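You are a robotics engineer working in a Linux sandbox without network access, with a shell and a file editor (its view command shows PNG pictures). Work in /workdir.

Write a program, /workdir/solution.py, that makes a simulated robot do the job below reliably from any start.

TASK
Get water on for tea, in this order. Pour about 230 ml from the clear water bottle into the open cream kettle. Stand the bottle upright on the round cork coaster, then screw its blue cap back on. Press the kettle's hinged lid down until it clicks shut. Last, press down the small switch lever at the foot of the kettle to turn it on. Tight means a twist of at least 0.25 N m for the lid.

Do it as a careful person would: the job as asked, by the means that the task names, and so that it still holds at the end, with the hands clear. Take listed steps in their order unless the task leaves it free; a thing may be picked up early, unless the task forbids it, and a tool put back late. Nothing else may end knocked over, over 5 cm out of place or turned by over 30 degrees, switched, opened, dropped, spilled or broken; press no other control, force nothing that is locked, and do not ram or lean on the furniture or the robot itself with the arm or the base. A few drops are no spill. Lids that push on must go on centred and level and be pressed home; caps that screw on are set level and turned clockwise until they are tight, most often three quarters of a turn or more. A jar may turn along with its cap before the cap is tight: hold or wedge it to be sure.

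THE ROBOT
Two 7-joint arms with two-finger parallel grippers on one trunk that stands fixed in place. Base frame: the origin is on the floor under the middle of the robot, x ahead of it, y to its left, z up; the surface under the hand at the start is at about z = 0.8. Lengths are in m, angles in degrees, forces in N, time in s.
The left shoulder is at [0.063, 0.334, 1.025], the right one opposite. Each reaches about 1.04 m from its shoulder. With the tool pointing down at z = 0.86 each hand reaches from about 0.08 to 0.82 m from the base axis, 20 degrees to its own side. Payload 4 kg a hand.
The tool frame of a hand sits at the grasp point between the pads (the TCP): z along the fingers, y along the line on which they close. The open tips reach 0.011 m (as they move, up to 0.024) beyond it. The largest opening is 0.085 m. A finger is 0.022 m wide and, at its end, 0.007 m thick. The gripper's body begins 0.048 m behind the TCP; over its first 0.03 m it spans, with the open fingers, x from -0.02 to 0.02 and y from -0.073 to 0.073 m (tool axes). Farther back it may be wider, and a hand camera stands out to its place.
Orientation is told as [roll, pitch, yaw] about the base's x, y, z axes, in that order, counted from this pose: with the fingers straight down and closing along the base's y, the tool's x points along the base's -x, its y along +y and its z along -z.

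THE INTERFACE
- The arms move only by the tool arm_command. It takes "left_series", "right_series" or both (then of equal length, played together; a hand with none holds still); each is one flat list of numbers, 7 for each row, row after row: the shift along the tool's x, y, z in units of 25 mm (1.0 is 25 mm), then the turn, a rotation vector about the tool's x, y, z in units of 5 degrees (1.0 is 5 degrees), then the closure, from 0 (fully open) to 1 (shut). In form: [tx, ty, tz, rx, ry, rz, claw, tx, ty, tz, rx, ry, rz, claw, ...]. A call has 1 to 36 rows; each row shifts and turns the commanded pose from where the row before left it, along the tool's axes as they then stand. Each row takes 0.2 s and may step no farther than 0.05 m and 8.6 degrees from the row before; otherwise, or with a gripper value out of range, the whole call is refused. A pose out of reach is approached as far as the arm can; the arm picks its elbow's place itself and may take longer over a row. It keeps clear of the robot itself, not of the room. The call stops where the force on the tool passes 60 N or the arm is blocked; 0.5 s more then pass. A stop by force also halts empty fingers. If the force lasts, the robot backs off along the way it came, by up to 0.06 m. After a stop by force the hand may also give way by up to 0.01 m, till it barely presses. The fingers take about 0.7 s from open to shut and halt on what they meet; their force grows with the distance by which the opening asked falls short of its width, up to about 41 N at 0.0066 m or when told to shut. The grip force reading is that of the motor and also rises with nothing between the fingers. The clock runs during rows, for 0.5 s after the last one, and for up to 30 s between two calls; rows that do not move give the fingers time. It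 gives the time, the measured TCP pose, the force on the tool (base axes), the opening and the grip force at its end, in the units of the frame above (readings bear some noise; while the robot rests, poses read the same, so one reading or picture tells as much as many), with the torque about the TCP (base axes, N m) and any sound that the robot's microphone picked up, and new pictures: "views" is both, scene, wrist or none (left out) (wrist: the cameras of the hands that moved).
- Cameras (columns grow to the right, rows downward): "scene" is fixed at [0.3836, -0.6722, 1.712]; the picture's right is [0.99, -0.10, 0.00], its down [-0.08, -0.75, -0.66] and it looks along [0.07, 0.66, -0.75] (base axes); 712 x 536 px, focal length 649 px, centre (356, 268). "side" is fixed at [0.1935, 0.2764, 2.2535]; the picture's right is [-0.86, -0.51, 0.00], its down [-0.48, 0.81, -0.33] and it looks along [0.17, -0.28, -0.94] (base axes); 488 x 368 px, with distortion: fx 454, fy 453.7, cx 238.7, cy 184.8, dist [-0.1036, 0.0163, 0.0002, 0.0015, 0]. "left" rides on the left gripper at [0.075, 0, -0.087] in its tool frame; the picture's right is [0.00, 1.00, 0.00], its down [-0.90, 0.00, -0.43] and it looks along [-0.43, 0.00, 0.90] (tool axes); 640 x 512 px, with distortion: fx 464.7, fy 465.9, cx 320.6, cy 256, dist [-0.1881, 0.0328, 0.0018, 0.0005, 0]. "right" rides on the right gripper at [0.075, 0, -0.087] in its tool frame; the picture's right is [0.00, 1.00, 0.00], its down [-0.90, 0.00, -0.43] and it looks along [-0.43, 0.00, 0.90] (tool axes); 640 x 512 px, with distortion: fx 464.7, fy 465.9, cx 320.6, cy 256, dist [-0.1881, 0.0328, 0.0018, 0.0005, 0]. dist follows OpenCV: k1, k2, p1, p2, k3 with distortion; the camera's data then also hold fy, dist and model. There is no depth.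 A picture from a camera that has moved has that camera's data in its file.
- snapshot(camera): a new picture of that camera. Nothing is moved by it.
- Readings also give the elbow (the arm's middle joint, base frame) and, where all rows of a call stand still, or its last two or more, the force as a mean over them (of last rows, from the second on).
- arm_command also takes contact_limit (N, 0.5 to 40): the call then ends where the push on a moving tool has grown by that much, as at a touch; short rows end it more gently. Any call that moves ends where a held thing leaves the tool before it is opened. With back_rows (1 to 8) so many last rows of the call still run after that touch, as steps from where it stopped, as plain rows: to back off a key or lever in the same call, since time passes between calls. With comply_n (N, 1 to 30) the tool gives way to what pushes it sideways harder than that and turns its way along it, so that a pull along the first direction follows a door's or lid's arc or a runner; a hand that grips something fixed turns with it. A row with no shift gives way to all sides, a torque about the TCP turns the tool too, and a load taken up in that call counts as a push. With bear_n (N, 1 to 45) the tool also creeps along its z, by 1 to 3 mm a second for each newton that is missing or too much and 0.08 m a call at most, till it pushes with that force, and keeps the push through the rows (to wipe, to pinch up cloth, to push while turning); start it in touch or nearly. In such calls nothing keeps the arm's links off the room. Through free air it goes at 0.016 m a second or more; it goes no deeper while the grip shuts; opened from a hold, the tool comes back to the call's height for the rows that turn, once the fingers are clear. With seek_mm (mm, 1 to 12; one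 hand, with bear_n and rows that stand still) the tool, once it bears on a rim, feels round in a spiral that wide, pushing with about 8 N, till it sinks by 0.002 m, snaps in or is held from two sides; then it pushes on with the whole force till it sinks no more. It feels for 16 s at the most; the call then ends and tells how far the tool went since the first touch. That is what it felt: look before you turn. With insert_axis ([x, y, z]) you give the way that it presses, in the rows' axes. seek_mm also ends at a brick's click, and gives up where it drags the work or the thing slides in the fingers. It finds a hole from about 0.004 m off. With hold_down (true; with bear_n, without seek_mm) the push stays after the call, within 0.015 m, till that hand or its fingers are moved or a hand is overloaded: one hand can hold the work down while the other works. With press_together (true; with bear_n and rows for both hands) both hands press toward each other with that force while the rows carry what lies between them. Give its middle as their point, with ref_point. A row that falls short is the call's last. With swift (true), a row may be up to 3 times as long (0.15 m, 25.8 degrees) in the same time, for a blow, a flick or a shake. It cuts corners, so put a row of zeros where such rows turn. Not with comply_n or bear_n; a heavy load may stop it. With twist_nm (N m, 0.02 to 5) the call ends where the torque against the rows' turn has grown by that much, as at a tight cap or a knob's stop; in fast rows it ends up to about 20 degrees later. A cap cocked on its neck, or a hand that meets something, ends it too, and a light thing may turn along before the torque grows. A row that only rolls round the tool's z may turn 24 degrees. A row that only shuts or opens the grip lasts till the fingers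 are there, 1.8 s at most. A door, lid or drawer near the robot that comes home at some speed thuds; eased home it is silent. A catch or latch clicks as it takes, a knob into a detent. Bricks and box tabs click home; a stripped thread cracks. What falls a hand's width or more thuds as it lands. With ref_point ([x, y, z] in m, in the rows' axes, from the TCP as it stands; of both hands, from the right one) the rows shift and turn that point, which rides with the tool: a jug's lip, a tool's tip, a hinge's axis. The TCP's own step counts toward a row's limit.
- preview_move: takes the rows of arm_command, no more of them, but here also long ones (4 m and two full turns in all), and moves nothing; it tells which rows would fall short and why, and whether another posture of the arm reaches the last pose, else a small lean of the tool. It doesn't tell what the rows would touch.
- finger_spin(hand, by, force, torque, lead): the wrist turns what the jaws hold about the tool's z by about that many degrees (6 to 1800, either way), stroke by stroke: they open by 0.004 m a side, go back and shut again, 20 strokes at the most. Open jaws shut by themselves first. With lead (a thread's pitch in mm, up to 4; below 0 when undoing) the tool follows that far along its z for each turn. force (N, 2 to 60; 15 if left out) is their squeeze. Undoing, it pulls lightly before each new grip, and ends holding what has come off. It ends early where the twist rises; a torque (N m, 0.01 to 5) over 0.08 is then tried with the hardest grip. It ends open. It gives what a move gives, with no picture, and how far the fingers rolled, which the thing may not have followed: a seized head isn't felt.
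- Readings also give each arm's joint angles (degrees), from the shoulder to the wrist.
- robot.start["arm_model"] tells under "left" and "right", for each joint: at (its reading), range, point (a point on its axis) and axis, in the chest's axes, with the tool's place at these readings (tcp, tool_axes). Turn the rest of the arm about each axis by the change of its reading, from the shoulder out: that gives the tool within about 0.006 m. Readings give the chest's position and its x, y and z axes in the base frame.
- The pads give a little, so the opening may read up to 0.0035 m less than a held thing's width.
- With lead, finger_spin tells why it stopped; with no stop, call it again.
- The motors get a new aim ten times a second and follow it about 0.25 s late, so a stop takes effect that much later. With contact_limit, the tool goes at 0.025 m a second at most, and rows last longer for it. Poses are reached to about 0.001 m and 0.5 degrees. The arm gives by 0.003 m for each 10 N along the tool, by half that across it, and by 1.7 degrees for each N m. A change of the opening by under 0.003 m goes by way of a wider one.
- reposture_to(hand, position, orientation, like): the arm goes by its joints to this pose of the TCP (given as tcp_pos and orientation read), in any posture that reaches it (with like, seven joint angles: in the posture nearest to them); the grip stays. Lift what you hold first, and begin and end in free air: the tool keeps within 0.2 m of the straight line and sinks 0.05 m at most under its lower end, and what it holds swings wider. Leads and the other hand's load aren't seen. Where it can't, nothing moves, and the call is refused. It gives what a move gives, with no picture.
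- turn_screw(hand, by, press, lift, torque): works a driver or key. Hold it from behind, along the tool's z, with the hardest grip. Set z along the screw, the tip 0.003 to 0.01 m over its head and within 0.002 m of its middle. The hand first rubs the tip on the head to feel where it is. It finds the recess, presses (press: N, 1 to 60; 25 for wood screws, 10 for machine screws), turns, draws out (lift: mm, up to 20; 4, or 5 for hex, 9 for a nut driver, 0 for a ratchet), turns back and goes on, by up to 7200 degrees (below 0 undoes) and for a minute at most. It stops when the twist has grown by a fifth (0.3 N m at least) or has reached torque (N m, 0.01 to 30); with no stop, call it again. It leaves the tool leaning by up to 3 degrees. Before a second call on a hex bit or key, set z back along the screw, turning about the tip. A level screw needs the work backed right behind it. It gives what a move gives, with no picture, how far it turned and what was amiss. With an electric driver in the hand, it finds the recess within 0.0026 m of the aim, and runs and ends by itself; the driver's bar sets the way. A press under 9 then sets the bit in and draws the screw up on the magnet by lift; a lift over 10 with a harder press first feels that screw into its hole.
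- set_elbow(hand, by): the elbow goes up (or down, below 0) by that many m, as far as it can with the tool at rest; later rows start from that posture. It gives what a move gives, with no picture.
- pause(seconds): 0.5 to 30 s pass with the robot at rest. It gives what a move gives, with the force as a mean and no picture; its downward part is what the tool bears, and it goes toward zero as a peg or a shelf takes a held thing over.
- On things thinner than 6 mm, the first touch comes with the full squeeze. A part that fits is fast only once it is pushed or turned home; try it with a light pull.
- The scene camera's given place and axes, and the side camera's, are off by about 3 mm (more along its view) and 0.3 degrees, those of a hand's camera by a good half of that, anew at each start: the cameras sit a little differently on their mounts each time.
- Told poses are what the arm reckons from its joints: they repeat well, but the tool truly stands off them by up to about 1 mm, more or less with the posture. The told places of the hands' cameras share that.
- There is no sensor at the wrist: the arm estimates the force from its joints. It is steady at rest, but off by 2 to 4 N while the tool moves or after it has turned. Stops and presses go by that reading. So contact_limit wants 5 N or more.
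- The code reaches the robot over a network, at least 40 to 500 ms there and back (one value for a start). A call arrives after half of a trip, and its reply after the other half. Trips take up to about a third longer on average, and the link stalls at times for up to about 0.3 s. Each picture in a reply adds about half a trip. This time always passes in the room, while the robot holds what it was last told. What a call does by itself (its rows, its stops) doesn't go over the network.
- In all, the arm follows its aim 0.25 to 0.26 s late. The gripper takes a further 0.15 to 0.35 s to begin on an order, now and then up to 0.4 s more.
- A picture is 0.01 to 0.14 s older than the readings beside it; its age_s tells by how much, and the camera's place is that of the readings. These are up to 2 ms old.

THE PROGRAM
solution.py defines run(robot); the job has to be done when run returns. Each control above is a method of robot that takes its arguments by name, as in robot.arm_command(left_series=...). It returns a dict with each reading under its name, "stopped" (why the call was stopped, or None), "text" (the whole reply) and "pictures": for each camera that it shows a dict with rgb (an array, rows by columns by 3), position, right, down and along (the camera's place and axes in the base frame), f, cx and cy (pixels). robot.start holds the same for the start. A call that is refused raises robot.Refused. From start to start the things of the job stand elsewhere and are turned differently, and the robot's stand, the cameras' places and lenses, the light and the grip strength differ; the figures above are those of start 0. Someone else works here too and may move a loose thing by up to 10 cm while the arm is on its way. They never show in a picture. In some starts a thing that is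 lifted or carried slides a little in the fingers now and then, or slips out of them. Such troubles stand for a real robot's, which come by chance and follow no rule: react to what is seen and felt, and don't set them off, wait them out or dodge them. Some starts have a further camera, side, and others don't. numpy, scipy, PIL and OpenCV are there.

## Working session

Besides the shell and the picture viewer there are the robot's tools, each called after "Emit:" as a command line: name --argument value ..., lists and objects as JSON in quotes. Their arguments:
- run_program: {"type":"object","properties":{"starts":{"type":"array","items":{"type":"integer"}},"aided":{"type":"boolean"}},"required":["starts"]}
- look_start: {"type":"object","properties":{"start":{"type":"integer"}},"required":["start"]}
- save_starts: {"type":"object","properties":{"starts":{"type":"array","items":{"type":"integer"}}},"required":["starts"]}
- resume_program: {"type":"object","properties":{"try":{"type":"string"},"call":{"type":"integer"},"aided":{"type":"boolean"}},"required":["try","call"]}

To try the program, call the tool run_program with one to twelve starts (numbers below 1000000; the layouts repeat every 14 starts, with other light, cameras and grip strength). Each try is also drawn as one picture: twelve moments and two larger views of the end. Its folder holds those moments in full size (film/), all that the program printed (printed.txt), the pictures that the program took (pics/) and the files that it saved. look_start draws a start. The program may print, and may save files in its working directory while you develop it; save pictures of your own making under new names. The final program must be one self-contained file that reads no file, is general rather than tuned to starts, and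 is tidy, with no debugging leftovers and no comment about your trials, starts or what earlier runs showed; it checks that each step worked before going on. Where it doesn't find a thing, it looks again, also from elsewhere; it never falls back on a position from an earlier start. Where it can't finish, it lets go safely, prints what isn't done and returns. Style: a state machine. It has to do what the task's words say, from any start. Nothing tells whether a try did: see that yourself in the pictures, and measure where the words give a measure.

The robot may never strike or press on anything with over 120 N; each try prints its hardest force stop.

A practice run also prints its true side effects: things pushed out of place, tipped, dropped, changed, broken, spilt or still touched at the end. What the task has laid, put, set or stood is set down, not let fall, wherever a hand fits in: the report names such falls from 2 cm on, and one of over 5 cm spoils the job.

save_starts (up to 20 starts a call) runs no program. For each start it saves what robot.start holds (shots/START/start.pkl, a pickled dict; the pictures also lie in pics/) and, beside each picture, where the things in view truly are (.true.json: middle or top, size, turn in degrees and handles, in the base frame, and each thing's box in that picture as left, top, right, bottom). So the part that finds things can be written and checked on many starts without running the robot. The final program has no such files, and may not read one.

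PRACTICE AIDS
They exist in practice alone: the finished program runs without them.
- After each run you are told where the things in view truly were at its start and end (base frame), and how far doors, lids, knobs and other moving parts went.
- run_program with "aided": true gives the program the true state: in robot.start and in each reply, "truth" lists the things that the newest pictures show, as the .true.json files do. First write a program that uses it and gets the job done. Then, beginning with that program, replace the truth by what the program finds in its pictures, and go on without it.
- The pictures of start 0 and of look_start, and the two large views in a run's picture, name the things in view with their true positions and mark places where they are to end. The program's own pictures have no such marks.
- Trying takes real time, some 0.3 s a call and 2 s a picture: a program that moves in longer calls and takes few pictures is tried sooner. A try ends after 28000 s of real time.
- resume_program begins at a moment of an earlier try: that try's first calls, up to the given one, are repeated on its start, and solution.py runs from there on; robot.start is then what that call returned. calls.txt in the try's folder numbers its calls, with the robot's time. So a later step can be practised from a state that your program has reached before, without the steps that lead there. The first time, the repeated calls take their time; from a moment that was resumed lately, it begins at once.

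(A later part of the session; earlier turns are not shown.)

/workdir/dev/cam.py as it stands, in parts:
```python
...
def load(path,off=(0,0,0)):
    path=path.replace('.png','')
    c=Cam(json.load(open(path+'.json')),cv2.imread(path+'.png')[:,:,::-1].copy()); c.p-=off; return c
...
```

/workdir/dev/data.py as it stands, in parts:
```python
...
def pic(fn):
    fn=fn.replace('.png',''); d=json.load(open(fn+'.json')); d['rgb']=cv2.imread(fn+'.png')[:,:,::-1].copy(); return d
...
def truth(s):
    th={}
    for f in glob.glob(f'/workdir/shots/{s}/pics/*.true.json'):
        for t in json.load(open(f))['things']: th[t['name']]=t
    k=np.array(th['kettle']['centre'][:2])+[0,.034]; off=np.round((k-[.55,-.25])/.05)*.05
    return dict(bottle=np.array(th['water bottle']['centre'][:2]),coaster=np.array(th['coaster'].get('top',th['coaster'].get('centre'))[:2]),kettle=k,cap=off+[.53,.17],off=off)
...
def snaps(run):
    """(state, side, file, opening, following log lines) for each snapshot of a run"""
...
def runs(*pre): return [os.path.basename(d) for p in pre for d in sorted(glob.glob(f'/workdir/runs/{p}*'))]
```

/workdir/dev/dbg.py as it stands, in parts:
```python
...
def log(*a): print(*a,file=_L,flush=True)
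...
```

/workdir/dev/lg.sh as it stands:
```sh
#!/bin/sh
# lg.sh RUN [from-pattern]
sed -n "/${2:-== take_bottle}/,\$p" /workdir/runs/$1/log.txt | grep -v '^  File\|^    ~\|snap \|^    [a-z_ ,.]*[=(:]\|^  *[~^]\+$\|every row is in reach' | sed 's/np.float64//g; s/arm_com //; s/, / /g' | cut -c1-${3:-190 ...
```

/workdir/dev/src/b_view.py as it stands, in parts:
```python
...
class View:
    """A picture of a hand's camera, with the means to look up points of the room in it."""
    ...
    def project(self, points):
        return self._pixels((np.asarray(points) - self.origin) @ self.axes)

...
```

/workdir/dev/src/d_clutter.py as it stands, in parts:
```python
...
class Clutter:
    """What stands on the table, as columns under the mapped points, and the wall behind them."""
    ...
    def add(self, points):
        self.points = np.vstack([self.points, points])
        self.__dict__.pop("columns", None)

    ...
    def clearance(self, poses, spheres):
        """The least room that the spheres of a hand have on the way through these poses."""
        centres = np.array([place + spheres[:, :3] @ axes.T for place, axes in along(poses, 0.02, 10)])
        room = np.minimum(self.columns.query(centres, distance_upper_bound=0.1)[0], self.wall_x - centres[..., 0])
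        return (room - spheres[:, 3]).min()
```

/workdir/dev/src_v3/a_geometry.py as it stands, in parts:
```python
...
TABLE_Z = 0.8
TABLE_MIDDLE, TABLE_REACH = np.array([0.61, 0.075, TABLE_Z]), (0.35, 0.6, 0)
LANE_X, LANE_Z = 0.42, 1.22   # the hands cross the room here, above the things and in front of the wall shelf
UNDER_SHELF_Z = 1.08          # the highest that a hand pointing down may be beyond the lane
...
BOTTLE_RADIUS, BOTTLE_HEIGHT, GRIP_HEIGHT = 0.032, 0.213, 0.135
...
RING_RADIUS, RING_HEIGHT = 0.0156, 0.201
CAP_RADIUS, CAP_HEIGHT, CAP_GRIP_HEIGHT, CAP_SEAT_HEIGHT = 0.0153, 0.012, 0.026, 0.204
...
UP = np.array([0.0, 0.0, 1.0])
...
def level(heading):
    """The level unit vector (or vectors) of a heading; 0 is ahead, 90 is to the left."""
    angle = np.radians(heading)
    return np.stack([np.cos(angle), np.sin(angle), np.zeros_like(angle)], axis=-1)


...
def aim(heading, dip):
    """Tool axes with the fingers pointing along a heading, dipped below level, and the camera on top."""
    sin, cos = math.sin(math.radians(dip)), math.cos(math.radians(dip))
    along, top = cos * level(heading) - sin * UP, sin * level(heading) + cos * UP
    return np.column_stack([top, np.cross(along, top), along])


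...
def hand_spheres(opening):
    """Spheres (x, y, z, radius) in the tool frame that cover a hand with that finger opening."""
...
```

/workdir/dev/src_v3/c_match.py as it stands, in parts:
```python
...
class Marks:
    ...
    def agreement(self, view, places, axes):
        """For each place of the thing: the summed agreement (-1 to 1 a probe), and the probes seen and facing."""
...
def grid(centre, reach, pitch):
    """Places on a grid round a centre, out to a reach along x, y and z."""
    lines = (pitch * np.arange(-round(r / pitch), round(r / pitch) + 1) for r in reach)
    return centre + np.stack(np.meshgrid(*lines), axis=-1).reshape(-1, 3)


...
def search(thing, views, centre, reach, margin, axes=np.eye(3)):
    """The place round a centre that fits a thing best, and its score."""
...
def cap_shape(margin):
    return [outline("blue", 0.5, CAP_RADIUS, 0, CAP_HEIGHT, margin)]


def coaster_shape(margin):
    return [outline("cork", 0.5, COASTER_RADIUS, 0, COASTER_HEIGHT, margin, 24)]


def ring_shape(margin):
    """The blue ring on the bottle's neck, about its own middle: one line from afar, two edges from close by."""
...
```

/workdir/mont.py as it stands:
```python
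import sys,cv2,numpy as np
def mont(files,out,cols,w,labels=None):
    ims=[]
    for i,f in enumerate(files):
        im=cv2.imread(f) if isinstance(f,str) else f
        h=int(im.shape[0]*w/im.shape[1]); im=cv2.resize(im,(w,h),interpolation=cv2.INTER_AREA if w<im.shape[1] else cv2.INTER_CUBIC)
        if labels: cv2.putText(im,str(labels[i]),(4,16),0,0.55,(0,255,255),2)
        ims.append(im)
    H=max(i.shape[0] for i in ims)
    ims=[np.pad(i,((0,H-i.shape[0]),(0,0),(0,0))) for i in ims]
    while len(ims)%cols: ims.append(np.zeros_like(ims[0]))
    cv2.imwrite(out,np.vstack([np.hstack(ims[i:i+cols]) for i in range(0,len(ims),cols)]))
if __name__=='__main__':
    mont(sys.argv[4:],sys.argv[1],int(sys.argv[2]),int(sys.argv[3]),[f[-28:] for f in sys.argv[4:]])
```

View /workdir/v/a.png

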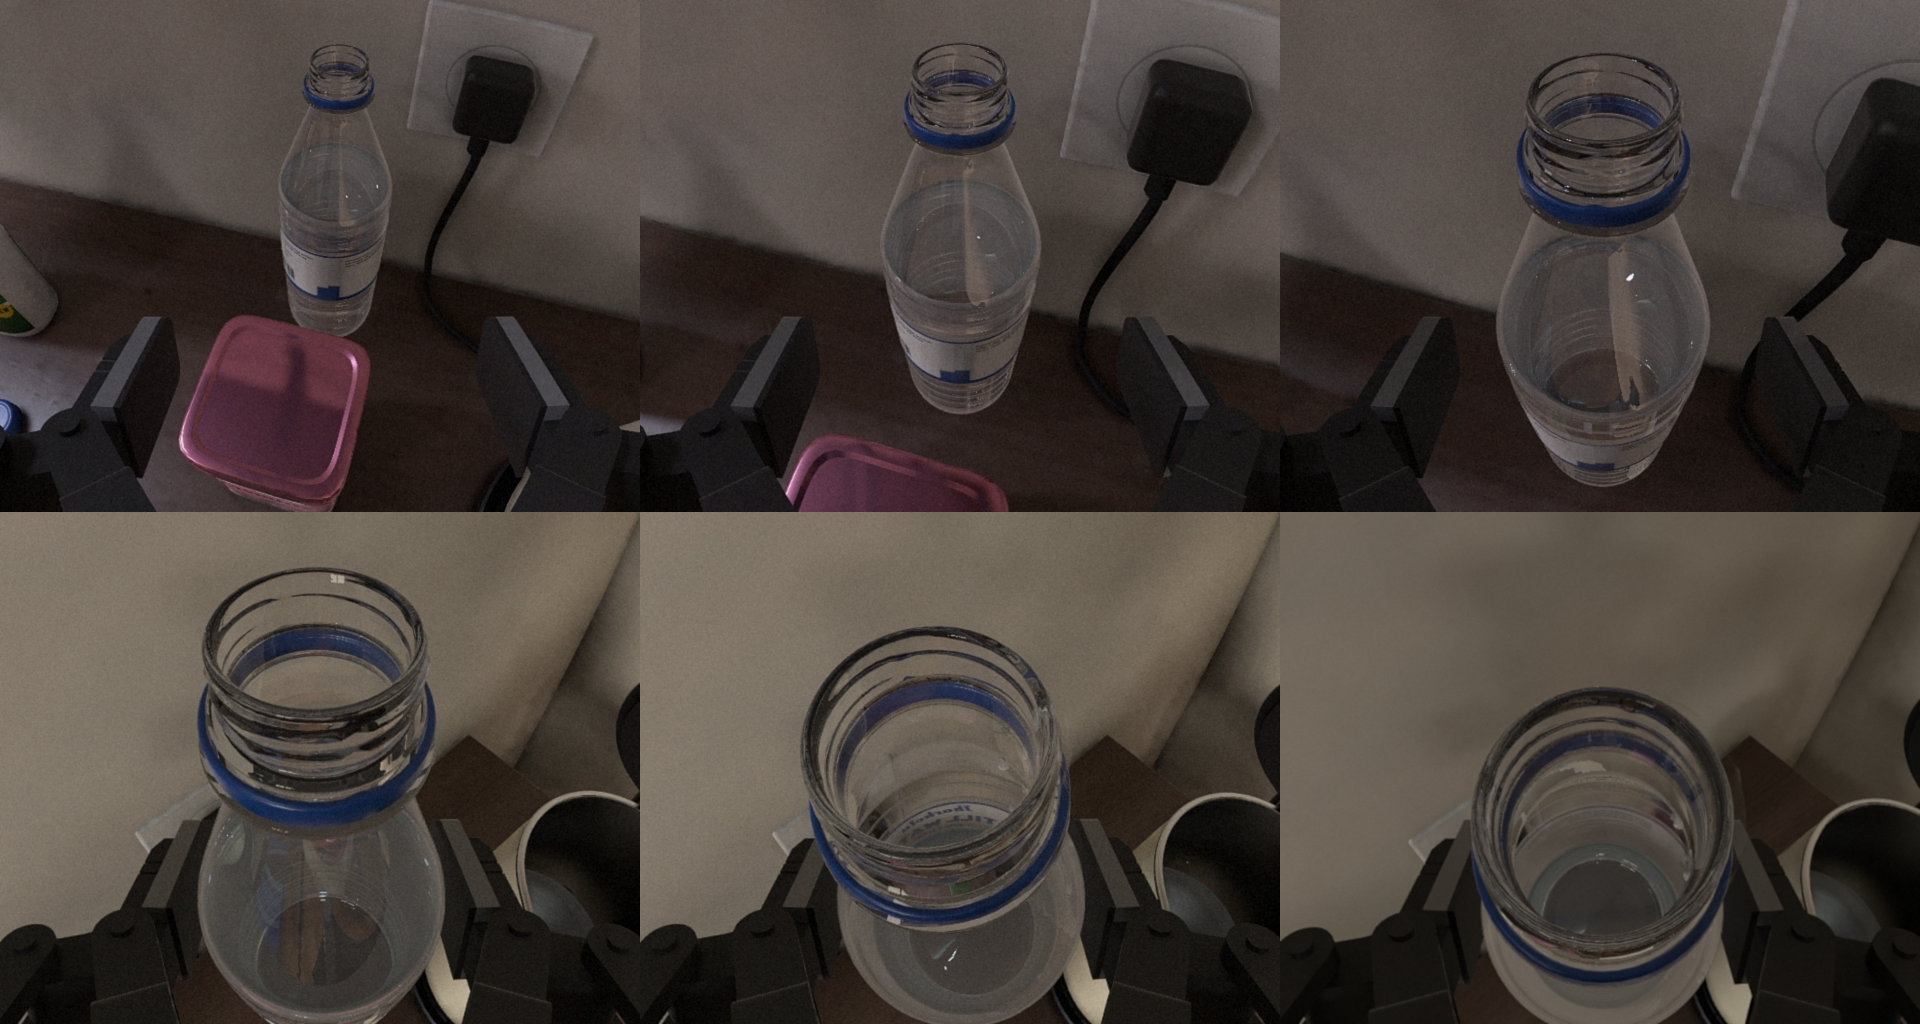

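```bash
cd /workdir/dev; python3 - <<'E'
from data import *
for r in runs('016','017','019','020','021'):
    L=open(f'/workdir/runs/{r}/log.txt').read().split('\n'); st=None; o=[]
    for l in L:
        if l.startswith('=='): st=l.split()[1]
        m=re.match(r' +TRUTH water bottle .*-> (\[.*?\]) (\S+)',l)
        if m and st in('take_bottle','pour','stand_bottle'): o.append(st[0]+m[2])
    print(r,' '.join(o))
E
grep -n "pause\|^4[0-9] \|^5[0-9] " ../runs/021_start49/log.txt | cut -c1-140 | sed -n 1,14p
```

```text
016_start14 t0 t0 p0 t0 t0 t0 t0 t0 t0
016_start15 t0 t0 p0 s0 s0 s0
016_start16 t1 t1 p1 p6 t0 t0 t0 t0 t0 t1
016_start17 t0 t0 p0 t0 t0 t1 t1 t1 t1
016_start18 t0 t0 p0 p1 t0 t0 t0 t0 t0 t0
016_start19 t0 t0 p0 t0 t0 t1 t0 t1 t1 t1 t1
017_start20 t0 t1 p1 t1 t1 p1 s1 s1 s0
017_start21 t0 t0 p1 s1 s0 s0
017_start22 t0 t0 p0 s1 s1 s0
017_start23 t0 t0 p1 s1 s1 s0
017_start24 t0 t0 p1 s0 s0 s0
017_start25 t1 t1 p1 s1 s1 t0 t1 s1 s0 s0
019_start24 p0
020_start26 t0 t0 p1 t1 t1 p1 p1 s1 s1 s0
020_start27 t1 t1 p1 t1 t1 p0 p0 s1 s2 s0
020_start28 t1 t1 p0 t1 t1 p1 s1 s1 s0
020_start29 t1 t0 p0 t0 t0 p0 s0 s0 s0
020_start30 t1 t0 p1 t1 t1 p1 p0 t0 t0 s1 s0 s0
020_start31 t0 t1 p1 t1 t0 p0 s0 s1 s0
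020_start32 t0 t0 p0 t1 t1 p0 s1 s1 s0
020_start33 t1 t0 p1 t1 t1 p1 s0 s0 s0
020_start34 t0 t0 t0 p0 t0 t1 p0 s1 s2 s0
020_start35 t1 t1 p1 t1 t1 t1 p0 p5 s2 s1 s0
020_start36 t0 t0 p1 t0 t1 p0 s1 s1 s0
020_start37 t0 t1 p0 t1 t1 p1 s1 s1 s0
021_start38 t0 t0 p0 p9
021_start39 
021_start40 t1 t0 p0 s0 s0 s0
021_start41 t1 t1 p1 s1 s1 s0
021_start42 t0 t0 s0 s0 s0
021_start43 t0 t0 s0 s0 s0
021_start44 t1 t1 s0 s1 s0
021_start45 
021_start46 t1 t2 s2 s2 s0
021_start47 
021_start48 t1 t1 p1 p1 s1 s1 s0
021_start49 t1 t3 p3 p12 t0 t0 p0 s2 s1 s0
65:40 snap right
70:41 arm_com r t 108.8 [0.5946, -0.1766, 1.1011] w 0.0588 q [25, 10, -10, 122, -73, -37, -22] F [-0.3, 2.4, -4.1]  
71:42 arm_com r t 116.8 [0.5975, -0.1696, 1.1] w 0.0588 q [18, 14, -14, 131, -41, -47, -68] F [0.0, 1.7, -4.6]  
72:43 arm_com r t 118.5 [0.5978, -0.1685, 1.101] w 0.0588 q [18, 14, -15, 132, -38, -49, -72] F [0.1, 1.5, -3.8]  
73:44 pause r t 121.3 [0.5977, -0.1684, 1.101] w 0.0588 q [18, 14, -15, 132, -38, -49, -72] F [0.0, 1.6, -3.0] {'seconds': 2} 
74:45 pause r t 124.1 [0.5977, -0.1684, 1.101] w 0.0588 q [18, 14, -15, 132, -38, -49, -72] F [0.4, 2.2, -3.0] {'seconds': 2} 
75:46 pause r t 126.9 [0.5977, -0.1684, 1.101] w 0.0588 q [18, 14, -15, 132, -38, -49, -72] F [0.3, 2.8, -2.9] {'seconds': 2} 
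76:47 pause r t 129.7 [0.5977, -0.1684, 1.101] w 0.0588 q [18, 14, -15, 132, -38, -49, -72] F [0.6, 2.4, -2.8] {'seconds': 2} 
77:48 pause r t 132.5 [0.5977, -0.1684, 1.101] w 0.0588 q [18, 14, -15, 132, -38, -49, -72] F [0.0, 2.8, -2.3] {'seconds': 2} 
78:49 pause r t 135.3 [0.5977, -0.1684, 1.101] w 0.0588 q [18, 14, -15, 132, -38, -49, -72] F [0.1, 2.9, -2.3] {'seconds': 2.0} 
80:50 arm_com r t 141.3 [0.6313, -0.1027, 1.1347] w 0.0588 q [41, 36, -13, 68, -112, -87, 76] F [0.6, 2.7, -5.7]  
81:51 pause r t 143.1 [0.6311, -0.1025, 1.1342] w 0.0588 q [41, 36, -13, 68, -112, -87, 76] F [-0.1, 3.3, -5.4] {'seconds': 1.0} 
83:52 snap right
88:53 repostu l t 144.9 [0.4202, 0.5402, 1.2199] w 0.0851 q [-11, -20, 12, 110, 13, 40, -12] F [0.0, -2.4, -3.2]  
```

```bash
cd /workdir/dev; ./lg.sh 021_start42 "== screw_cap" 230 | grep -v "^[0-9]* [lr] t.*\]  $" | sed -n 1,50p | cut -c1-230 | grep -v "repostu\|body\|coaster_shape"; echo; ./lg.sh 021_start43 "== take_cap" 230 | grep "TRUTH\|!!\|cap_shape\|stopped" | head -24
```

```text
== screw_cap after call 196 cpu 90 lean 0.0 full 403.00898602011955
197 finger_ l t 512.1 [0.4308 0.2627 1.0369] w 0.0472 q [-13 12 -29 96 6 73 123] F [2.8 0.0 -1.3] {'by': 360 'force': 20 'torque': 0.5 'lead': 2.7} ['stops so far: 1 the hardest at 71 N' 'fingers rolled: 272.0' 'strokes: 3' 'stopp
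198 l t 513.9 [0.4308 0.2627 1.0369] w 0.0492 q [-13 12 -29 96 6 73 123] F [2.6 0.1 -1.4]  ['stops so far: 1 the hardest at 71 N']
199 l t 515.5 [0.4304 0.2625 1.0805] w 0.0492 q [-14 11 -29 90 5 80 124] F [3.7 1.4 0.4]  ['stops so far: 1 the hardest at 71 N']
200 r t 517.8 [0.4267 0.256 0.9327] w 0.0851 q [-98 -48 -149 115 -2 -49 -23] F [-1.1 -1.0 0.1]  ['stops so far: 1 the hardest at 71 N']
201 r t 520.0 [0.3818 0.2027 0.973] w 0.0851 q [-94 -39 -147 127 -3 -52 -20] F [-0.5 1.3 0.2]  ['stops so far: 1 the hardest at 71 N']
      TRUTH water bottle [0.43 0.262 0.914] -> [0.431 0.261 0.912] 0
      TRUTH lid0.03 [0.433 0.24 1.058] -> [0.431 0.261 1.016] 0
    search cap_shape [0.4289 0.2603 1.01  ] fit 0.92 d [ 1.1 -4.6  0. ]
    search ring_shape [0.4277 0.2649 1.007 ] fit 0.00 d [0. 0. 0.]
    is_capped True
203 l t 523.2 [0.4203 0.2637 1.2191] w 0.0495 q [-12 10 -29 65 5 106 124] F [2.7 1.2 -1.3]  ['stops so far: 1 the hardest at 71 N']
205 r t 535.0 [0.3091 0.1149 1.2199] w 0.0851 q [-57 10 -135 121 -76 -30 73] F [0.0 0.0 1.2]  ['stops so far: 1 the hardest at 71 N']
== shut_lid after call 206 cpu 90 lean 0.0 full 403.00898602011955
207 r t 543.7 [0.4201 -0.3597 1.2201] w 0.0851 q [2 -27 7 114 -1 44 6] F [-0.4 1.6 -0.7]  ['stops so far: 1 the hardest at 71 N']
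208 r t 545.5 [0.3815 -0.3295 1.1852] w 0.0851 q [29 -37 31 122 -8 43 34] F [-1.1 1.0 -0.3]  ['stops so far: 1 the hardest at 71 N']
210 r t 548.2 [0.366 -0.2357 1.1861] w 0.0851 q [-21 -39 -30 121 -6 42 -14] F [-1.2 -0.7 1.1]  ['stops so far: 1 the hardest at 71 N']
212 r t 551.4 [0.3661 -0.2356 1.1861] w 0.0 q [-20 -39 -29 121 -6 42 -14] F [-1.2 -0.1 0.5]  ['stops so far: 1 the hardest at 71 N']
    ranked [(-40 177) (-20 157) (-60 177)]
213 r t 554.2 [0.4202 -0.3536 1.22] w 0.0 q [23 -5 45 85 -23 89 70] F [-2.2 0.0 -1.9]  ['stops so far: 1 the hardest at 71 N']
214 r t 556.4 [0.5402 -0.3533 1.1472] w 0.0 q [17 15 49 81 -39 84 82] F [-2.3 0.2 -0.2]  ['stops so far: 1 the hardest at 71 N']
215 r t 562.0 [0.5421 -0.2235 1.0779] w 0.0 q [33 13 42 95 -36 63 69] F [-0.3 1.1 0.8]  ['heard: click' 'stops so far: 1 the hardest at 71 N']
216 r t 563.4 [0.5489 -0.2413 1.081] w 0.0 q [31 15 44 93 -38 66 72] F [-0.6 0.1 1.5]  ['stops so far: 1 the hardest at 71 N']
217 r t 566.5 [0.5487 -0.2411 1.0693] w 0.0 q [31 15 44 96 -39 64 74] F [-0.8 0.2 1.6] {'contact_limit': 10} ['stops so far: 1 the hardest at 71 N' "stopped in row 11 (right hand): the force on the tool changed by as much as was a
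218 r t 568.1 [0.5487 -0.2412 1.1091] w 0.0 q [31 13 44 90 -36 69 69] F [-0.5 0.5 0.9]  ['stops so far: 1 the hardest at 71 N']
219 r t 571.1 [0.4208 -0.2406 1.2205] w 0.0 q [40 -9 36 88 -14 80 45] F [-0.3 -0.4 -1.3]  ['stops so far: 1 the hardest at 71 N']
221 r t 576.4 [0.4201 -0.3603 1.2198] w 0.0848 q [3 -27 8 114 -1 44 6] F [-0.3 -1.2 -2.7]  ['stops so far: 1 the hardest at 71 N']
222 r t 578.2 [0.3811 -0.3292 1.185] w 0.0848 q [30 -38 31 122 -8 43 33] F [-0.1 -0.6 -0.7]  ['stops so far: 1 the hardest at 71 N']
      TRUTH kettle lid [0.55 -0.305 1.072] -> [0.551 -0.256 1.015] 
224 r t 580.9 [0.365 -0.2355 1.1853] w 0.0848 q [-20 -40 -29 121 -6 42 -15] F [0.4 -2.0 0.4]  ['stops so far: 1 the hardest at 71 N']
== switch_on after call 225 cpu 91 lean 0.0 full 403.00898602011955
226 r t 584.2 [0.3649 -0.2358 1.1852] w 0.0 q [-20 -40 -29 121 -6 42 -15] F [0.0 -1.2 0.2]  ['stops so far: 1 the hardest at 71 N']
227 r t 586.9 [0.4254 -0.331 1.151] w 0.0 q [28 -5 47 97 -24 78 75] F [-0.2 0.0 -2.1]  ['stops so far: 1 the hardest at 71 N']
228 r t 588.1 [0.4257 -0.3306 1.1376] w 0.0 q [28 -4 47 99 -24 76 76] F [-1.0 -0.4 -0.9]  ['stops so far: 1 the hardest at 71 N']
    is_lit False
230 r t 592.9 [0.4433 -0.3076 0.8756] w 0.0 q [14 24 40 130 -66 47 129] F [-0.2 0.3 -2.1]  ['stops so far: 1 the hardest at 71 N']
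231 r t 596.0 [0.4435 -0.3069 0.8566] w 0.0 q [13 27 40 131 -72 47 135] F [0.3 0.1 1.6] {'contact_limit': 8} ['heard: click' 'stops so far: 1 the hardest at 71 N']
232 r t 598.9 [0.4253 -0.3325 1.1386] w 0.0 q [24 -4 44 99 -24 76 77] F [0.0 -1.1 1.2]  ['stops so far: 1 the hardest at 71 N']
      TRUTH kettle switch [0.453 -0.308 0.838] -> [0.454 -0.307 0.829] 
    is_lit True
234 r t 601.8 [0.4206 -0.3315 1.2196] w 0.0 q [24 -4 43 84 -23 90 70] F [-1.2 0.8 0.0]  ['stops so far: 1 the hardest at 71 N']

    search cap_shape [0.6276 0.2188 0.8   ] fit 1.00 d [-2.9  0.3  0. ]
    search cap_shape [0.6279 0.2183 0.8   ] fit 1.00 d [ 0.2 -0.5  0. ]
    search cap_shape [0.6273 0.2187 0.8   ] fit 1.00 d [-0.5  0.4  0. ]
    search cap_shape [0.627  0.2189 0.8   ] fit 0.99 d [-0.4  0.3  0. ]
!! SETBACK take_cap the cap has left the fingers
    search cap_shape [0.6405 0.2395 0.8   ] fit 0.87 d [ 30.5 164.5   0. ]
      TRUTH lid0.03 [0.63 0.22 0.806] -> [0.64 0.241 0.806] 0
    search cap_shape [0.6373 0.238  0.8   ] fit 1.00 d [-3.2 -1.5  0. ]
      TRUTH spray bottle [0.72 0.28 0.935] -> [0.72 0.287 0.937] 3
      TRUTH spray bottle trigger [0.72 0.317 1.025] -> [0.72 0.329 1.025] 
    search cap_shape [0.6388 0.2384 0.8   ] fit 1.00 d [1.5 0.4 0. ]
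104 l t 254.7 [0.6587 0.2347 0.9151] w 0.0491 q [9 40 -6 74 11 58 -17] F [-4.5 -2.6 1.0]  ['stops so far: 1 the hardest at 63 N' 'stopped in row 5 (left hand): the force on the tool passed its limit at 63 N (the readings are from 
!! SETBACK take_cap the left hand was stopped: stopped in row 5 (left hand): the force on the tool passed its limit at 63 N (the readings are from after the stop); the commanded pose is now the measured one
      TRUTH spray bottle trigger [0.72 0.329 1.025] -> [0.72 0.316 1.025] 
      TRUTH spray bottle [0.72 0.287 0.937] -> [0.72 0.28 0.935] 0
    search cap_shape [0.6405 0.2395 0.8   ] fit 0.87 d [ 30.5 164.5   0. ]
    search cap_shape [0.6374 0.2403 0.8   ] fit 1.00 d [-3.1  0.8  0. ]
    search cap_shape [0.6377 0.2403 0.8   ] fit 1.00 d [ 0.2 -0.1  0. ]
    search cap_shape [0.6377 0.24   0.8   ] fit 1.00 d [ 0.  -0.3  0. ]
    search cap_shape [0.637  0.2401 0.8   ] fit 0.98 d [-0.6  0.1  0. ]
      TRUTH lid0.03 [0.64 0.241 0.806] -> [0.638 0.24 0.818] 1
    search cap_shape [0.6348 0.239  0.8113] fit 0.92 d [-1.4 -1.2  0. ]
      TRUTH lid0.03 [0.638 0.24 0.818] -> [0.638 0.242 1.059] 1
    search cap_shape [0.635  0.2403 1.0537] fit 0.93 d [ 1.4 -0.4  0. ]
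```

```bash
cd /workdir/dev; ./lg.sh 021_start42 "injected" 200 | sed "s/'stops so far[^']*'//" | awk '/== survey/{s=1} /== take_cap/{s=0} !s' | sed -n 1,62p | grep -v "^[0-9]* repostu" | cut -c1-180; echo; grep -A8 "== take_cap" ../runs/021_start43/log.txt | grep "ranked\|set_out"
```

```text
    ranked [(-30, 2), (0, -10), (-40, 1), (-20, -7), (-10, -11)]
    set_out (True, 1.0)
    ranked [(0, -19), (-40, -10), (10, -19), (20, -20), (-50, -15)]
    set_out (True, 1.0)
    ranked [(-40, -10), (10, -19), (20, -20), (-50, -15), (-60, -16)]
    set_out (True, 1.0)
```

```bash
cd /workdir/dev; ./lg.sh 021_start42 "== recover" 200 | sed "s/'stops so far[^']*'//" | awk '/== survey/{s=1} /== take_cap/{s=0} !s' | sed -n 1,46p | grep -v "^[0-9]* repostu" | cut -c1-180
cat > t36.py <<'E'
from data import *
def prof(f):
    d=pickle.load(open(f,'rb')); C=Clutter(d['clutter']); cap=d['cap']; b=d['bottle']
    rim = level(np.arange(0, 360, 10))
    C.add(np.vstack([b + BOTTLE_RADIUS * rim + 0.15 * UP, b + RING_RADIUS * rim + BOTTLE_HEIGHT * UP]))
    o=[]
    for h in range(-180,180,20):
        way=[(np.array([LANE_X, cap[1], UNDER_SHELF_Z + 0.03]),aim(h/2,90)),(cap+(UNDER_SHELF_Z-TABLE_Z)*UP,aim(h,90)),(cap+CAP_GRIP_HEIGHT*UP,aim(h,90))]
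        o.append('%4d/%-3d'%(C.clearance(way,hand_spheres(.05))*1000,C.clearance(way[1:],hand_spheres(.05))*1000))
    print(f[14:26],''.join(o))
print(' '*12,''.join('%5d   '%h for h in range(-180,180,20)))
for r in ['021_start43','021_start42','021_start40','021_start41','020_start30','020_start31','020_start33']:
    for f in sorted(glob.glob(f'/workdir/runs/{r}/job_*_take_cap.pkl'),key=lambda x:int(re.search(r'job_(\d+)',x)[1]))[:2]: prof(f)
E
python3 t36.py
```

```text
== recover after call 89 cpu 34 lean 0.0 full 403.00898602011955
90 finger_ l t 230.4 [0.4301 0.2627 1.044] w 0.0317 q [22 10 14 96 -3 74 -157] F [1.7 0.7 -3.0] {'by': -540 'force': 20 'torque': 1.0 'lead': -2.7} ['fingers rolled: -190.0' 'strok
91 l t 231.6 [0.43 0.2627 1.0439] w 0.0317 q [22 10 14 96 -3 74 -157] F [1.7 1.1 -3.0]  
92 l t 234.2 [0.4296 0.2628 1.0599] w 0.0317 q [22 9 14 94 -2 77 -157] F [-0.1 -0.8 0.6] {'contact_limit': 10} 
93 l t 236.6 [0.4199 0.2623 1.2194] w 0.0317 q [22 8 15 66 -2 106 -158] F [-1.1 -0.6 1.0]  
95 r t 247.0 [0.4271 0.257 0.9346] w 0.0607 q [-96 -49 -146 115 -2 -48 -26] F [-0.6 -0.3 0.8] {'contact_limit': 6} ["stopped in row 5 (right hand): the force on the tool changed by
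96 r t 249.3 [0.4264 0.2567 0.934] w 0.0851 q [-96 -49 -146 115 -2 -48 -25] F [-1.1 0.1 0.7]  
97 r t 251.5 [0.3817 0.2035 0.9736] w 0.0851 q [-91 -40 -144 127 -2 -50 -22] F [0.8 0.4 0.1]  
98 r t 255.4 [0.3086 0.1162 1.2203] w 0.0851 q [-45 12 -126 121 -78 -34 75] F [-1.2 0.1 -0.5]  
100 l t 265.7 [0.4198 0.1705 1.22] w 0.0317 q [16 14 -11 59 2 108 4] F [-4.7 -2.2 2.6]  
101 l t 269.7 [0.5354 0.1703 0.8428] w 0.0317 q [14 39 -8 92 6 50 6] F [-3.9 0.1 3.4]  
102 l t 273.2 [0.5345 0.1707 0.8265] w 0.0317 q [14 40 -7 93 7 48 6] F [-1.0 -1.8 0.2] {'contact_limit': 6} ["stopped in row 11 (left hand): the force on the tool changed by as muc
103 l t 274.8 [0.5347 0.1707 0.8265] w 0.0495 q [14 40 -7 93 7 48 6] F [-0.5 -1.9 -0.1]  
104 l t 279.2 [0.4195 0.1715 1.2192] w 0.0495 q [16 13 -11 60 3 107 4] F [-0.5 -1.3 -1.4]  
106 l t 285.5 [0.4203 0.5403 1.2199] w 0.0851 q [-11 -20 12 110 14 40 -12] F [-0.4 -0.3 -0.7]  
107 r t 286.7 [0.4199 -0.3599 1.22] w 0.0851 q [2 -27 7 114 -1 44 6] F [-2.0 0.5 -0.1]  
== take_cap after call 129 cpu 63 lean 0.0 full 403.00898602011955
130 l t 349.2 [0.4192 0.5403 1.2188] w 0.0492 q [-15 -19 10 110 11 40 -10] F [0.8 -1.3 -1.3]  
    ranked [(0 -9) (-30 -1) (-20 -9) (-10 -12) (-40 -4)]
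131 l t 352.7 [0.4202 0.1699 1.1125] w 0.0492 q [6 12 -22 81 5 87 -29] F [-2.6 -1.1 0.7]  
132 l t 354.5 [0.5368 0.1712 1.0794] w 0.0492 q [7 28 -20 65 9 88 -25] F [-2.6 -1.6 0.6]  
    search cap_shape [0.5364 0.1731 0.8   ] fit 1.00 d [-0.1  1.5  0. ]
134 l t 358.2 [0.5372 0.1734 0.9304] w 0.0492 q [7 33 -18 85 11 64 -27] F [-0.4 -1.1 0.6]  
    search cap_shape [0.5375 0.1725 0.8   ] fit 1.00 d [ 1.1 -0.6  0. ]
136 l t 361.0 [0.557 0.1713 0.9151] w 0.0492 q [10 31 -15 92 17 51 -33] F [0.4 -1.0 1.6]  [ 'stopped in row 5 (left hand): the force on the tool passed its limit a
!! SETBACK take_cap the left hand was stopped: stopped in row 5 (left hand): the force on the tool passed its limit at 71 N (the readings are from after the stop); the commanded po
== recover after call 136 cpu 63 lean 0.0 full 403.00898602011955
137 l t 364.8 [0.4246 0.1725 1.2211] w 0.0492 q [12 8 -19 66 8 99 -29] F [0.1 -1.6 0.3]  []
140 l t 371.9 [0.42 0.5405 1.2198] w 0.0851 q [-12 -20 11 110 13 40 -11] F [-1.3 -0.7 -3.0]  []
141 r t 373.1 [0.42 -0.3606 1.22] w 0.0851 q [2 -27 7 114 -2 44 7] F [-0.1 0.1 2.0]  []
== take_cap after call 163 cpu 89 lean 0.0 full 403.00898602011955
164 l t 432.6 [0.4227 0.5388 1.2196] w 0.0492 q [-15 -19 9 109 10 40 -10] F [-0.1 -1.6 -1.1]  []
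    ranked [(-30 -1) (0 -13) (-20 -9) (-10 -12) (-40 -5)]
165 l t 436.1 [0.4189 0.1708 1.1105] w 0.0492 q [9 12 -19 82 4 87 -13] F [-1.6 -0.4 -1.5]  []
166 l t 438.7 [0.5364 0.1728 1.0806] w 0.0492 q [8 28 -19 65 9 89 5] F [0.7 -0.3 -0.2]  []
    search cap_shape [0.5381 0.1718 0.8   ] fit 1.00 d [1.6 0.3 0. ]
168 l t 442.6 [0.5384 0.1708 0.9294] w 0.0492 q [8 34 -17 84 11 64 3] F [-0.1 0.0 0.1]  []
    search cap_shape [0.5377 0.171  0.8   ] fit 1.00 d [-0.4 -0.8  0. ]
170 l t 445.3 [0.5381 0.1711 0.8599] w 0.0492 q [8 38 -16 90 12 53 2] F [0.5 0.2 -1.1]  []
    search cap_shape [0.5385 0.1708 0.8   ] fit 1.00 d [ 0.7 -0.3  0. ]
172 l t 447.7 [0.5387 0.1705 0.826] w 0.0492 q [9 41 -15 92 13 49 1] F [-2.1 -1.1 1.0]  []
              -180    -160    -140    -120    -100     -80     -60     -40     -20       0      20      40      60      80     100     120     140     160   
021_start43/   14/14    9/9     0/0     7/7     3/3   -10/-10 -10/-10   1/1    -7/-7  -10/-10 -18/-18 -18/-18 -17/-17  -3/-3  -10/-10 -10/-10   1/1    14/14 
021_start43/   -3/-3   -8/-8   -6/-6    0/0   -14/-14 -15/-15 -15/-15 -10/-10 -20/-20 -19/-19 -19/-19 -20/-20 -18/-18 -14/-14 -15/-15 -15/-15  -8/-8    0/0  
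021_start42/    6/6     3/3     0/0     7/7     1/1   -12/-12 -10/-10   0/0    -5/-5  -12/-12 -18/-18 -19/-19 -17/-17  -1/-1  -12/-12 -10/-10   0/0    13/13 
021_start42/    4/4     3/3     6/6    12/12   -3/-3  -14/-14 -12/-12  -4/-4   -9/-9   -9/-9  -19/-19 -18/-18 -13/-13  -3/-3  -14/-14 -12/-12  -4/-4   11/11 
021_start40/   14/14   13/13    9/9    10/10    2/2   -11/-11  -9/-9    2/2    -3/-3   -8/-8  -19/-19 -18/-18  -5/-5    2/2   -11/-11  -9/-9    2/2    18/18 
021_start41/   15/15    9/9     5/5     9/9     4/4    -9/-9   -6/-6    0/0    -5/-5   -9/-9  -18/-18 -18/-18 -14/-14  -2/-2   -9/-9   -6/-6    0/0    15/15 
020_start30/   14/14   10/10   10/10   18/18    6/6   -10/-10  -5/-5    2/2    -6/-6   -9/-9  -19/-19 -18/-18 -12/-12   3/3   -10/-10  -5/-5    2/2    15/15 
020_start31/   11/11    4/4    -2/-2    5/5     0/0   -13/-13 -11/-11   0/0    -7/-7  -15/-15 -19/-19 -20/-20 -18/-18  -3/-3  -13/-13 -11/-11   0/0    15/15 
020_start33/   13/13    5/5     8/8    15/15    2/2   -10/-10  -7/-7    3/3    -7/-7  -10/-10 -18/-18 -18/-18 -15/-15   0/0   -10/-10  -7/-7    3/3    16/16 
```

```bash
cd /workdir/dev; cat > t37.py <<'E'
from data import *
from scipy.ndimage import maximum_filter
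from multiprocessing import Pool
def parts(shape,view,places):
    total,weight=np.zeros(len(places)),np.zeros(len(places))
    pixels = view.project(places + shape[0].points[0].mean(axis=0))
    near = np.flatnonzero((np.abs(pixels - view.centre) < 1.3 * view.centre).all(axis=1))
    for chunk in np.array_split(near, len(near) // 4000 + 1) if len(near) else []:
        agreed, seen, facing = sum(marks.agreement(view, places[chunk], np.eye(3)) for marks in shape)
        total[chunk] += agreed / np.maximum(facing, 1); weight[chunk] += seen / np.maximum(facing, 1)
    return total,weight
def one(r):
    cv2.setNumThreads(1)
    s=int(r.split('start')[1]); T=truth(s%14)
    V=[View(pic(x['file']),.085) for x in snaps(r) if x['state']=='survey'][:10]
    if len(V)<10: return r
    out=r
    for name,shape,m,z in(('bottle',ring_shape(.003),.003,RING_HEIGHT+.003),('coaster',coaster_shape(.006),.006,0),('cap',cap_shape(.004),.004,0)):
        P=grid(TABLE_MIDDLE+z*UP,TABLE_REACH,m); ny=len(np.unique(P[:,1]))
        pr=[parts(shape,v,P) for v in V]; W=np.maximum(sum(w for t,w in pr)+1.35,.7)
        d=np.linalg.norm(P[:,:2]-T[name],axis=1); out+=' | '+name[:3]
        for k in(1,3,5) if name=='bottle' else (1,3):
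            S=sum(maximum_filter(t.reshape(ny,-1),k).ravel() for t,w in pr)/W
            out+=' %.2f/%.2f'%(S[d<.015].max(),S[d>.025].max())
            if name=='bottle' and k==3: out+='(%2.0f)'%(d[S.argmax()]*1000)
    return out
if __name__=='__main__':
    with Pool(2) as p:
        for o in p.imap(one,runs(*sys.argv[1:])): print(o,flush=True)
E
OMP_NUM_THREADS=1 timeout 560 python3 t37.py 021 020 017 016
```

```text
021_start38 | bot 0.30/0.06 0.45/0.12( 5) 0.48/0.13 | coa 0.78/0.28 0.81/0.35 | cap 0.87/0.45 0.88/0.51
021_start39 | bot 0.23/0.07 0.42/0.13( 8) 0.53/0.14 | coa 0.70/0.27 0.75/0.33 | cap 0.80/0.44 0.85/0.54
021_start40 | bot 0.48/0.06 0.68/0.12( 6) 0.68/0.12 | coa 0.61/0.26 0.65/0.34 | cap 0.80/0.48 0.85/0.54
021_start41 | bot 0.30/0.06 0.53/0.14( 6) 0.55/0.15 | coa 0.68/0.29 0.74/0.31 | cap 0.85/0.50 0.85/0.58
021_start42 | bot 0.40/0.09 0.53/0.14( 4) 0.54/0.16 | coa 0.69/0.25 0.73/0.32 | cap 0.83/0.50 0.87/0.55
021_start43 | bot 0.46/0.10 0.56/0.13( 8) 0.57/0.14 | coa 0.72/0.28 0.74/0.32 | cap 0.87/0.49 0.88/0.53
021_start44 | bot 0.34/0.11 0.51/0.15( 5) 0.53/0.16 | coa 0.64/0.24 0.68/0.31 | cap 0.79/0.40 0.84/0.56
021_start45 | bot 0.10/0.07 0.48/0.10( 5) 0.57/0.12 | coa 0.76/0.29 0.79/0.34 | cap 0.85/0.48 0.87/0.53
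021_start46 | bot 0.52/0.08 0.57/0.13( 5) 0.57/0.14 | coa 0.56/0.27 0.72/0.32 | cap 0.84/0.50 0.86/0.55
021_start47 | bot 0.11/0.06 0.42/0.11( 6) 0.49/0.13 | coa 0.67/0.23 0.76/0.31 | cap 0.79/0.39 0.86/0.51
021_start48 | bot 0.28/0.06 0.55/0.13( 3) 0.55/0.14 | coa 0.69/0.25 0.73/0.32 | cap 0.84/0.48 0.87/0.55
021_start49 | bot 0.43/0.09 0.56/0.13( 4) 0.58/0.14 | coa 0.71/0.28 0.78/0.33 | cap 0.83/0.51 0.87/0.55
020_start26 | bot 0.32/0.07 0.66/0.11( 4) 0.68/0.12 | coa 0.56/0.25 0.65/0.33 | cap 0.77/0.44 0.83/0.53
020_start27 | bot 0.36/0.09 0.54/0.14( 6) 0.57/0.15 | coa 0.64/0.27 0.76/0.31 | cap 0.85/0.49 0.85/0.55
020_start28 | bot 0.23/0.09 0.47/0.15( 7) 0.57/0.15 | coa 0.70/0.26 0.75/0.33 | cap 0.84/0.51 0.87/0.55
020_start29 | bot 0.29/0.06 0.55/0.14( 1) 0.55/0.15 | coa 0.68/0.27 0.73/0.32 | cap 0.83/0.44 0.88/0.52
020_start30 | bot 0.41/0.10 0.58/0.16( 2) 0.60/0.17 | coa 0.68/0.25 0.74/0.32 | cap 0.81/0.51 0.85/0.55
020_start31 | bot 0.38/0.05 0.63/0.15( 1) 0.63/0.16 | coa 0.74/0.29 0.76/0.33 | cap 0.84/0.49 0.88/0.51
020_start32 | bot 0.16/0.06 0.55/0.13( 5) 0.60/0.14 | coa 0.67/0.24 0.70/0.31 | cap 0.83/0.40 0.87/0.52
020_start33 | bot 0.27/0.05 0.49/0.12( 3) 0.51/0.14 | coa 0.73/0.24 0.75/0.31 | cap 0.84/0.50 0.86/0.52
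020_start34 | bot 0.34/0.08 0.50/0.13( 2) 0.52/0.14 | coa 0.71/0.25 0.74/0.33 | cap 0.85/0.51 0.88/0.56
020_start35 | bot 0.26/0.08 0.46/0.12( 9) 0.55/0.13 | coa 0.73/0.27 0.76/0.33 | cap 0.84/0.49 0.86/0.54
020_start36 | bot 0.30/0.05 0.54/0.13( 6) 0.56/0.14 | coa 0.72/0.26 0.74/0.31 | cap 0.84/0.47 0.86/0.54
020_start37 | bot 0.23/0.07 0.43/0.14( 7) 0.51/0.15 | coa 0.73/0.28 0.76/0.35 | cap 0.87/0.51 0.88/0.53
017_start20 | bot 0.26/0.05 0.51/0.12( 5) 0.51/0.14 | coa 0.65/0.25 0.74/0.31 | cap 0.82/0.45 0.87/0.53
017_start21 | bot 0.33/0.07 0.54/0.12( 3) 0.55/0.14 | coa 0.65/0.27 0.73/0.31 | cap 0.78/0.44 0.86/0.51
017_start22 | bot 0.45/0.09 0.59/0.13( 4) 0.59/0.14 | coa 0.70/0.26 0.75/0.32 | cap 0.84/0.50 0.87/0.55
017_start23 | bot 0.34/0.10 0.51/0.13( 2) 0.52/0.14 | coa 0.67/0.31 0.78/0.33 | cap 0.80/0.49 0.88/0.53
017_start24 | bot 0.40/0.06 0.49/0.11( 5) 0.49/0.12 | coa 0.74/0.28 0.77/0.31 | cap 0.84/0.48 0.88/0.52
017_start25 | bot 0.29/0.08 0.53/0.12( 5) 0.53/0.13 | coa 0.67/0.25 0.72/0.33 | cap 0.84/0.47 0.87/0.53
016_start14 | bot 0.50/0.10 0.54/0.14( 4) 0.54/0.14 | coa 0.67/0.26 0.73/0.34 | cap 0.84/0.53 0.87/0.54
016_start15 | bot 0.43/0.10 0.54/0.14( 7) 0.55/0.15 | coa 0.68/0.28 0.74/0.34 | cap 0.87/0.50 0.89/0.52
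016_start16 | bot 0.41/0.09 0.56/0.15( 3) 0.57/0.16 | coa 0.62/0.26 0.71/0.30 | cap 0.81/0.50 0.82/0.55
016_start17 | bot 0.31/0.07 0.59/0.13( 4) 0.62/0.14 | coa 0.76/0.30 0.78/0.34 | cap 0.87/0.48 0.88/0.51
016_start18 | bot 0.36/0.08 0.56/0.14( 2) 0.59/0.15 | coa 0.61/0.27 0.74/0.32 | cap 0.83/0.46 0.86/0.53
016_start19 | bot 0.43/0.09 0.54/0.13( 4) 0.54/0.14 | coa 0.71/0.22 0.74/0.31 | cap 0.84/0.48 0.87/0.51
```

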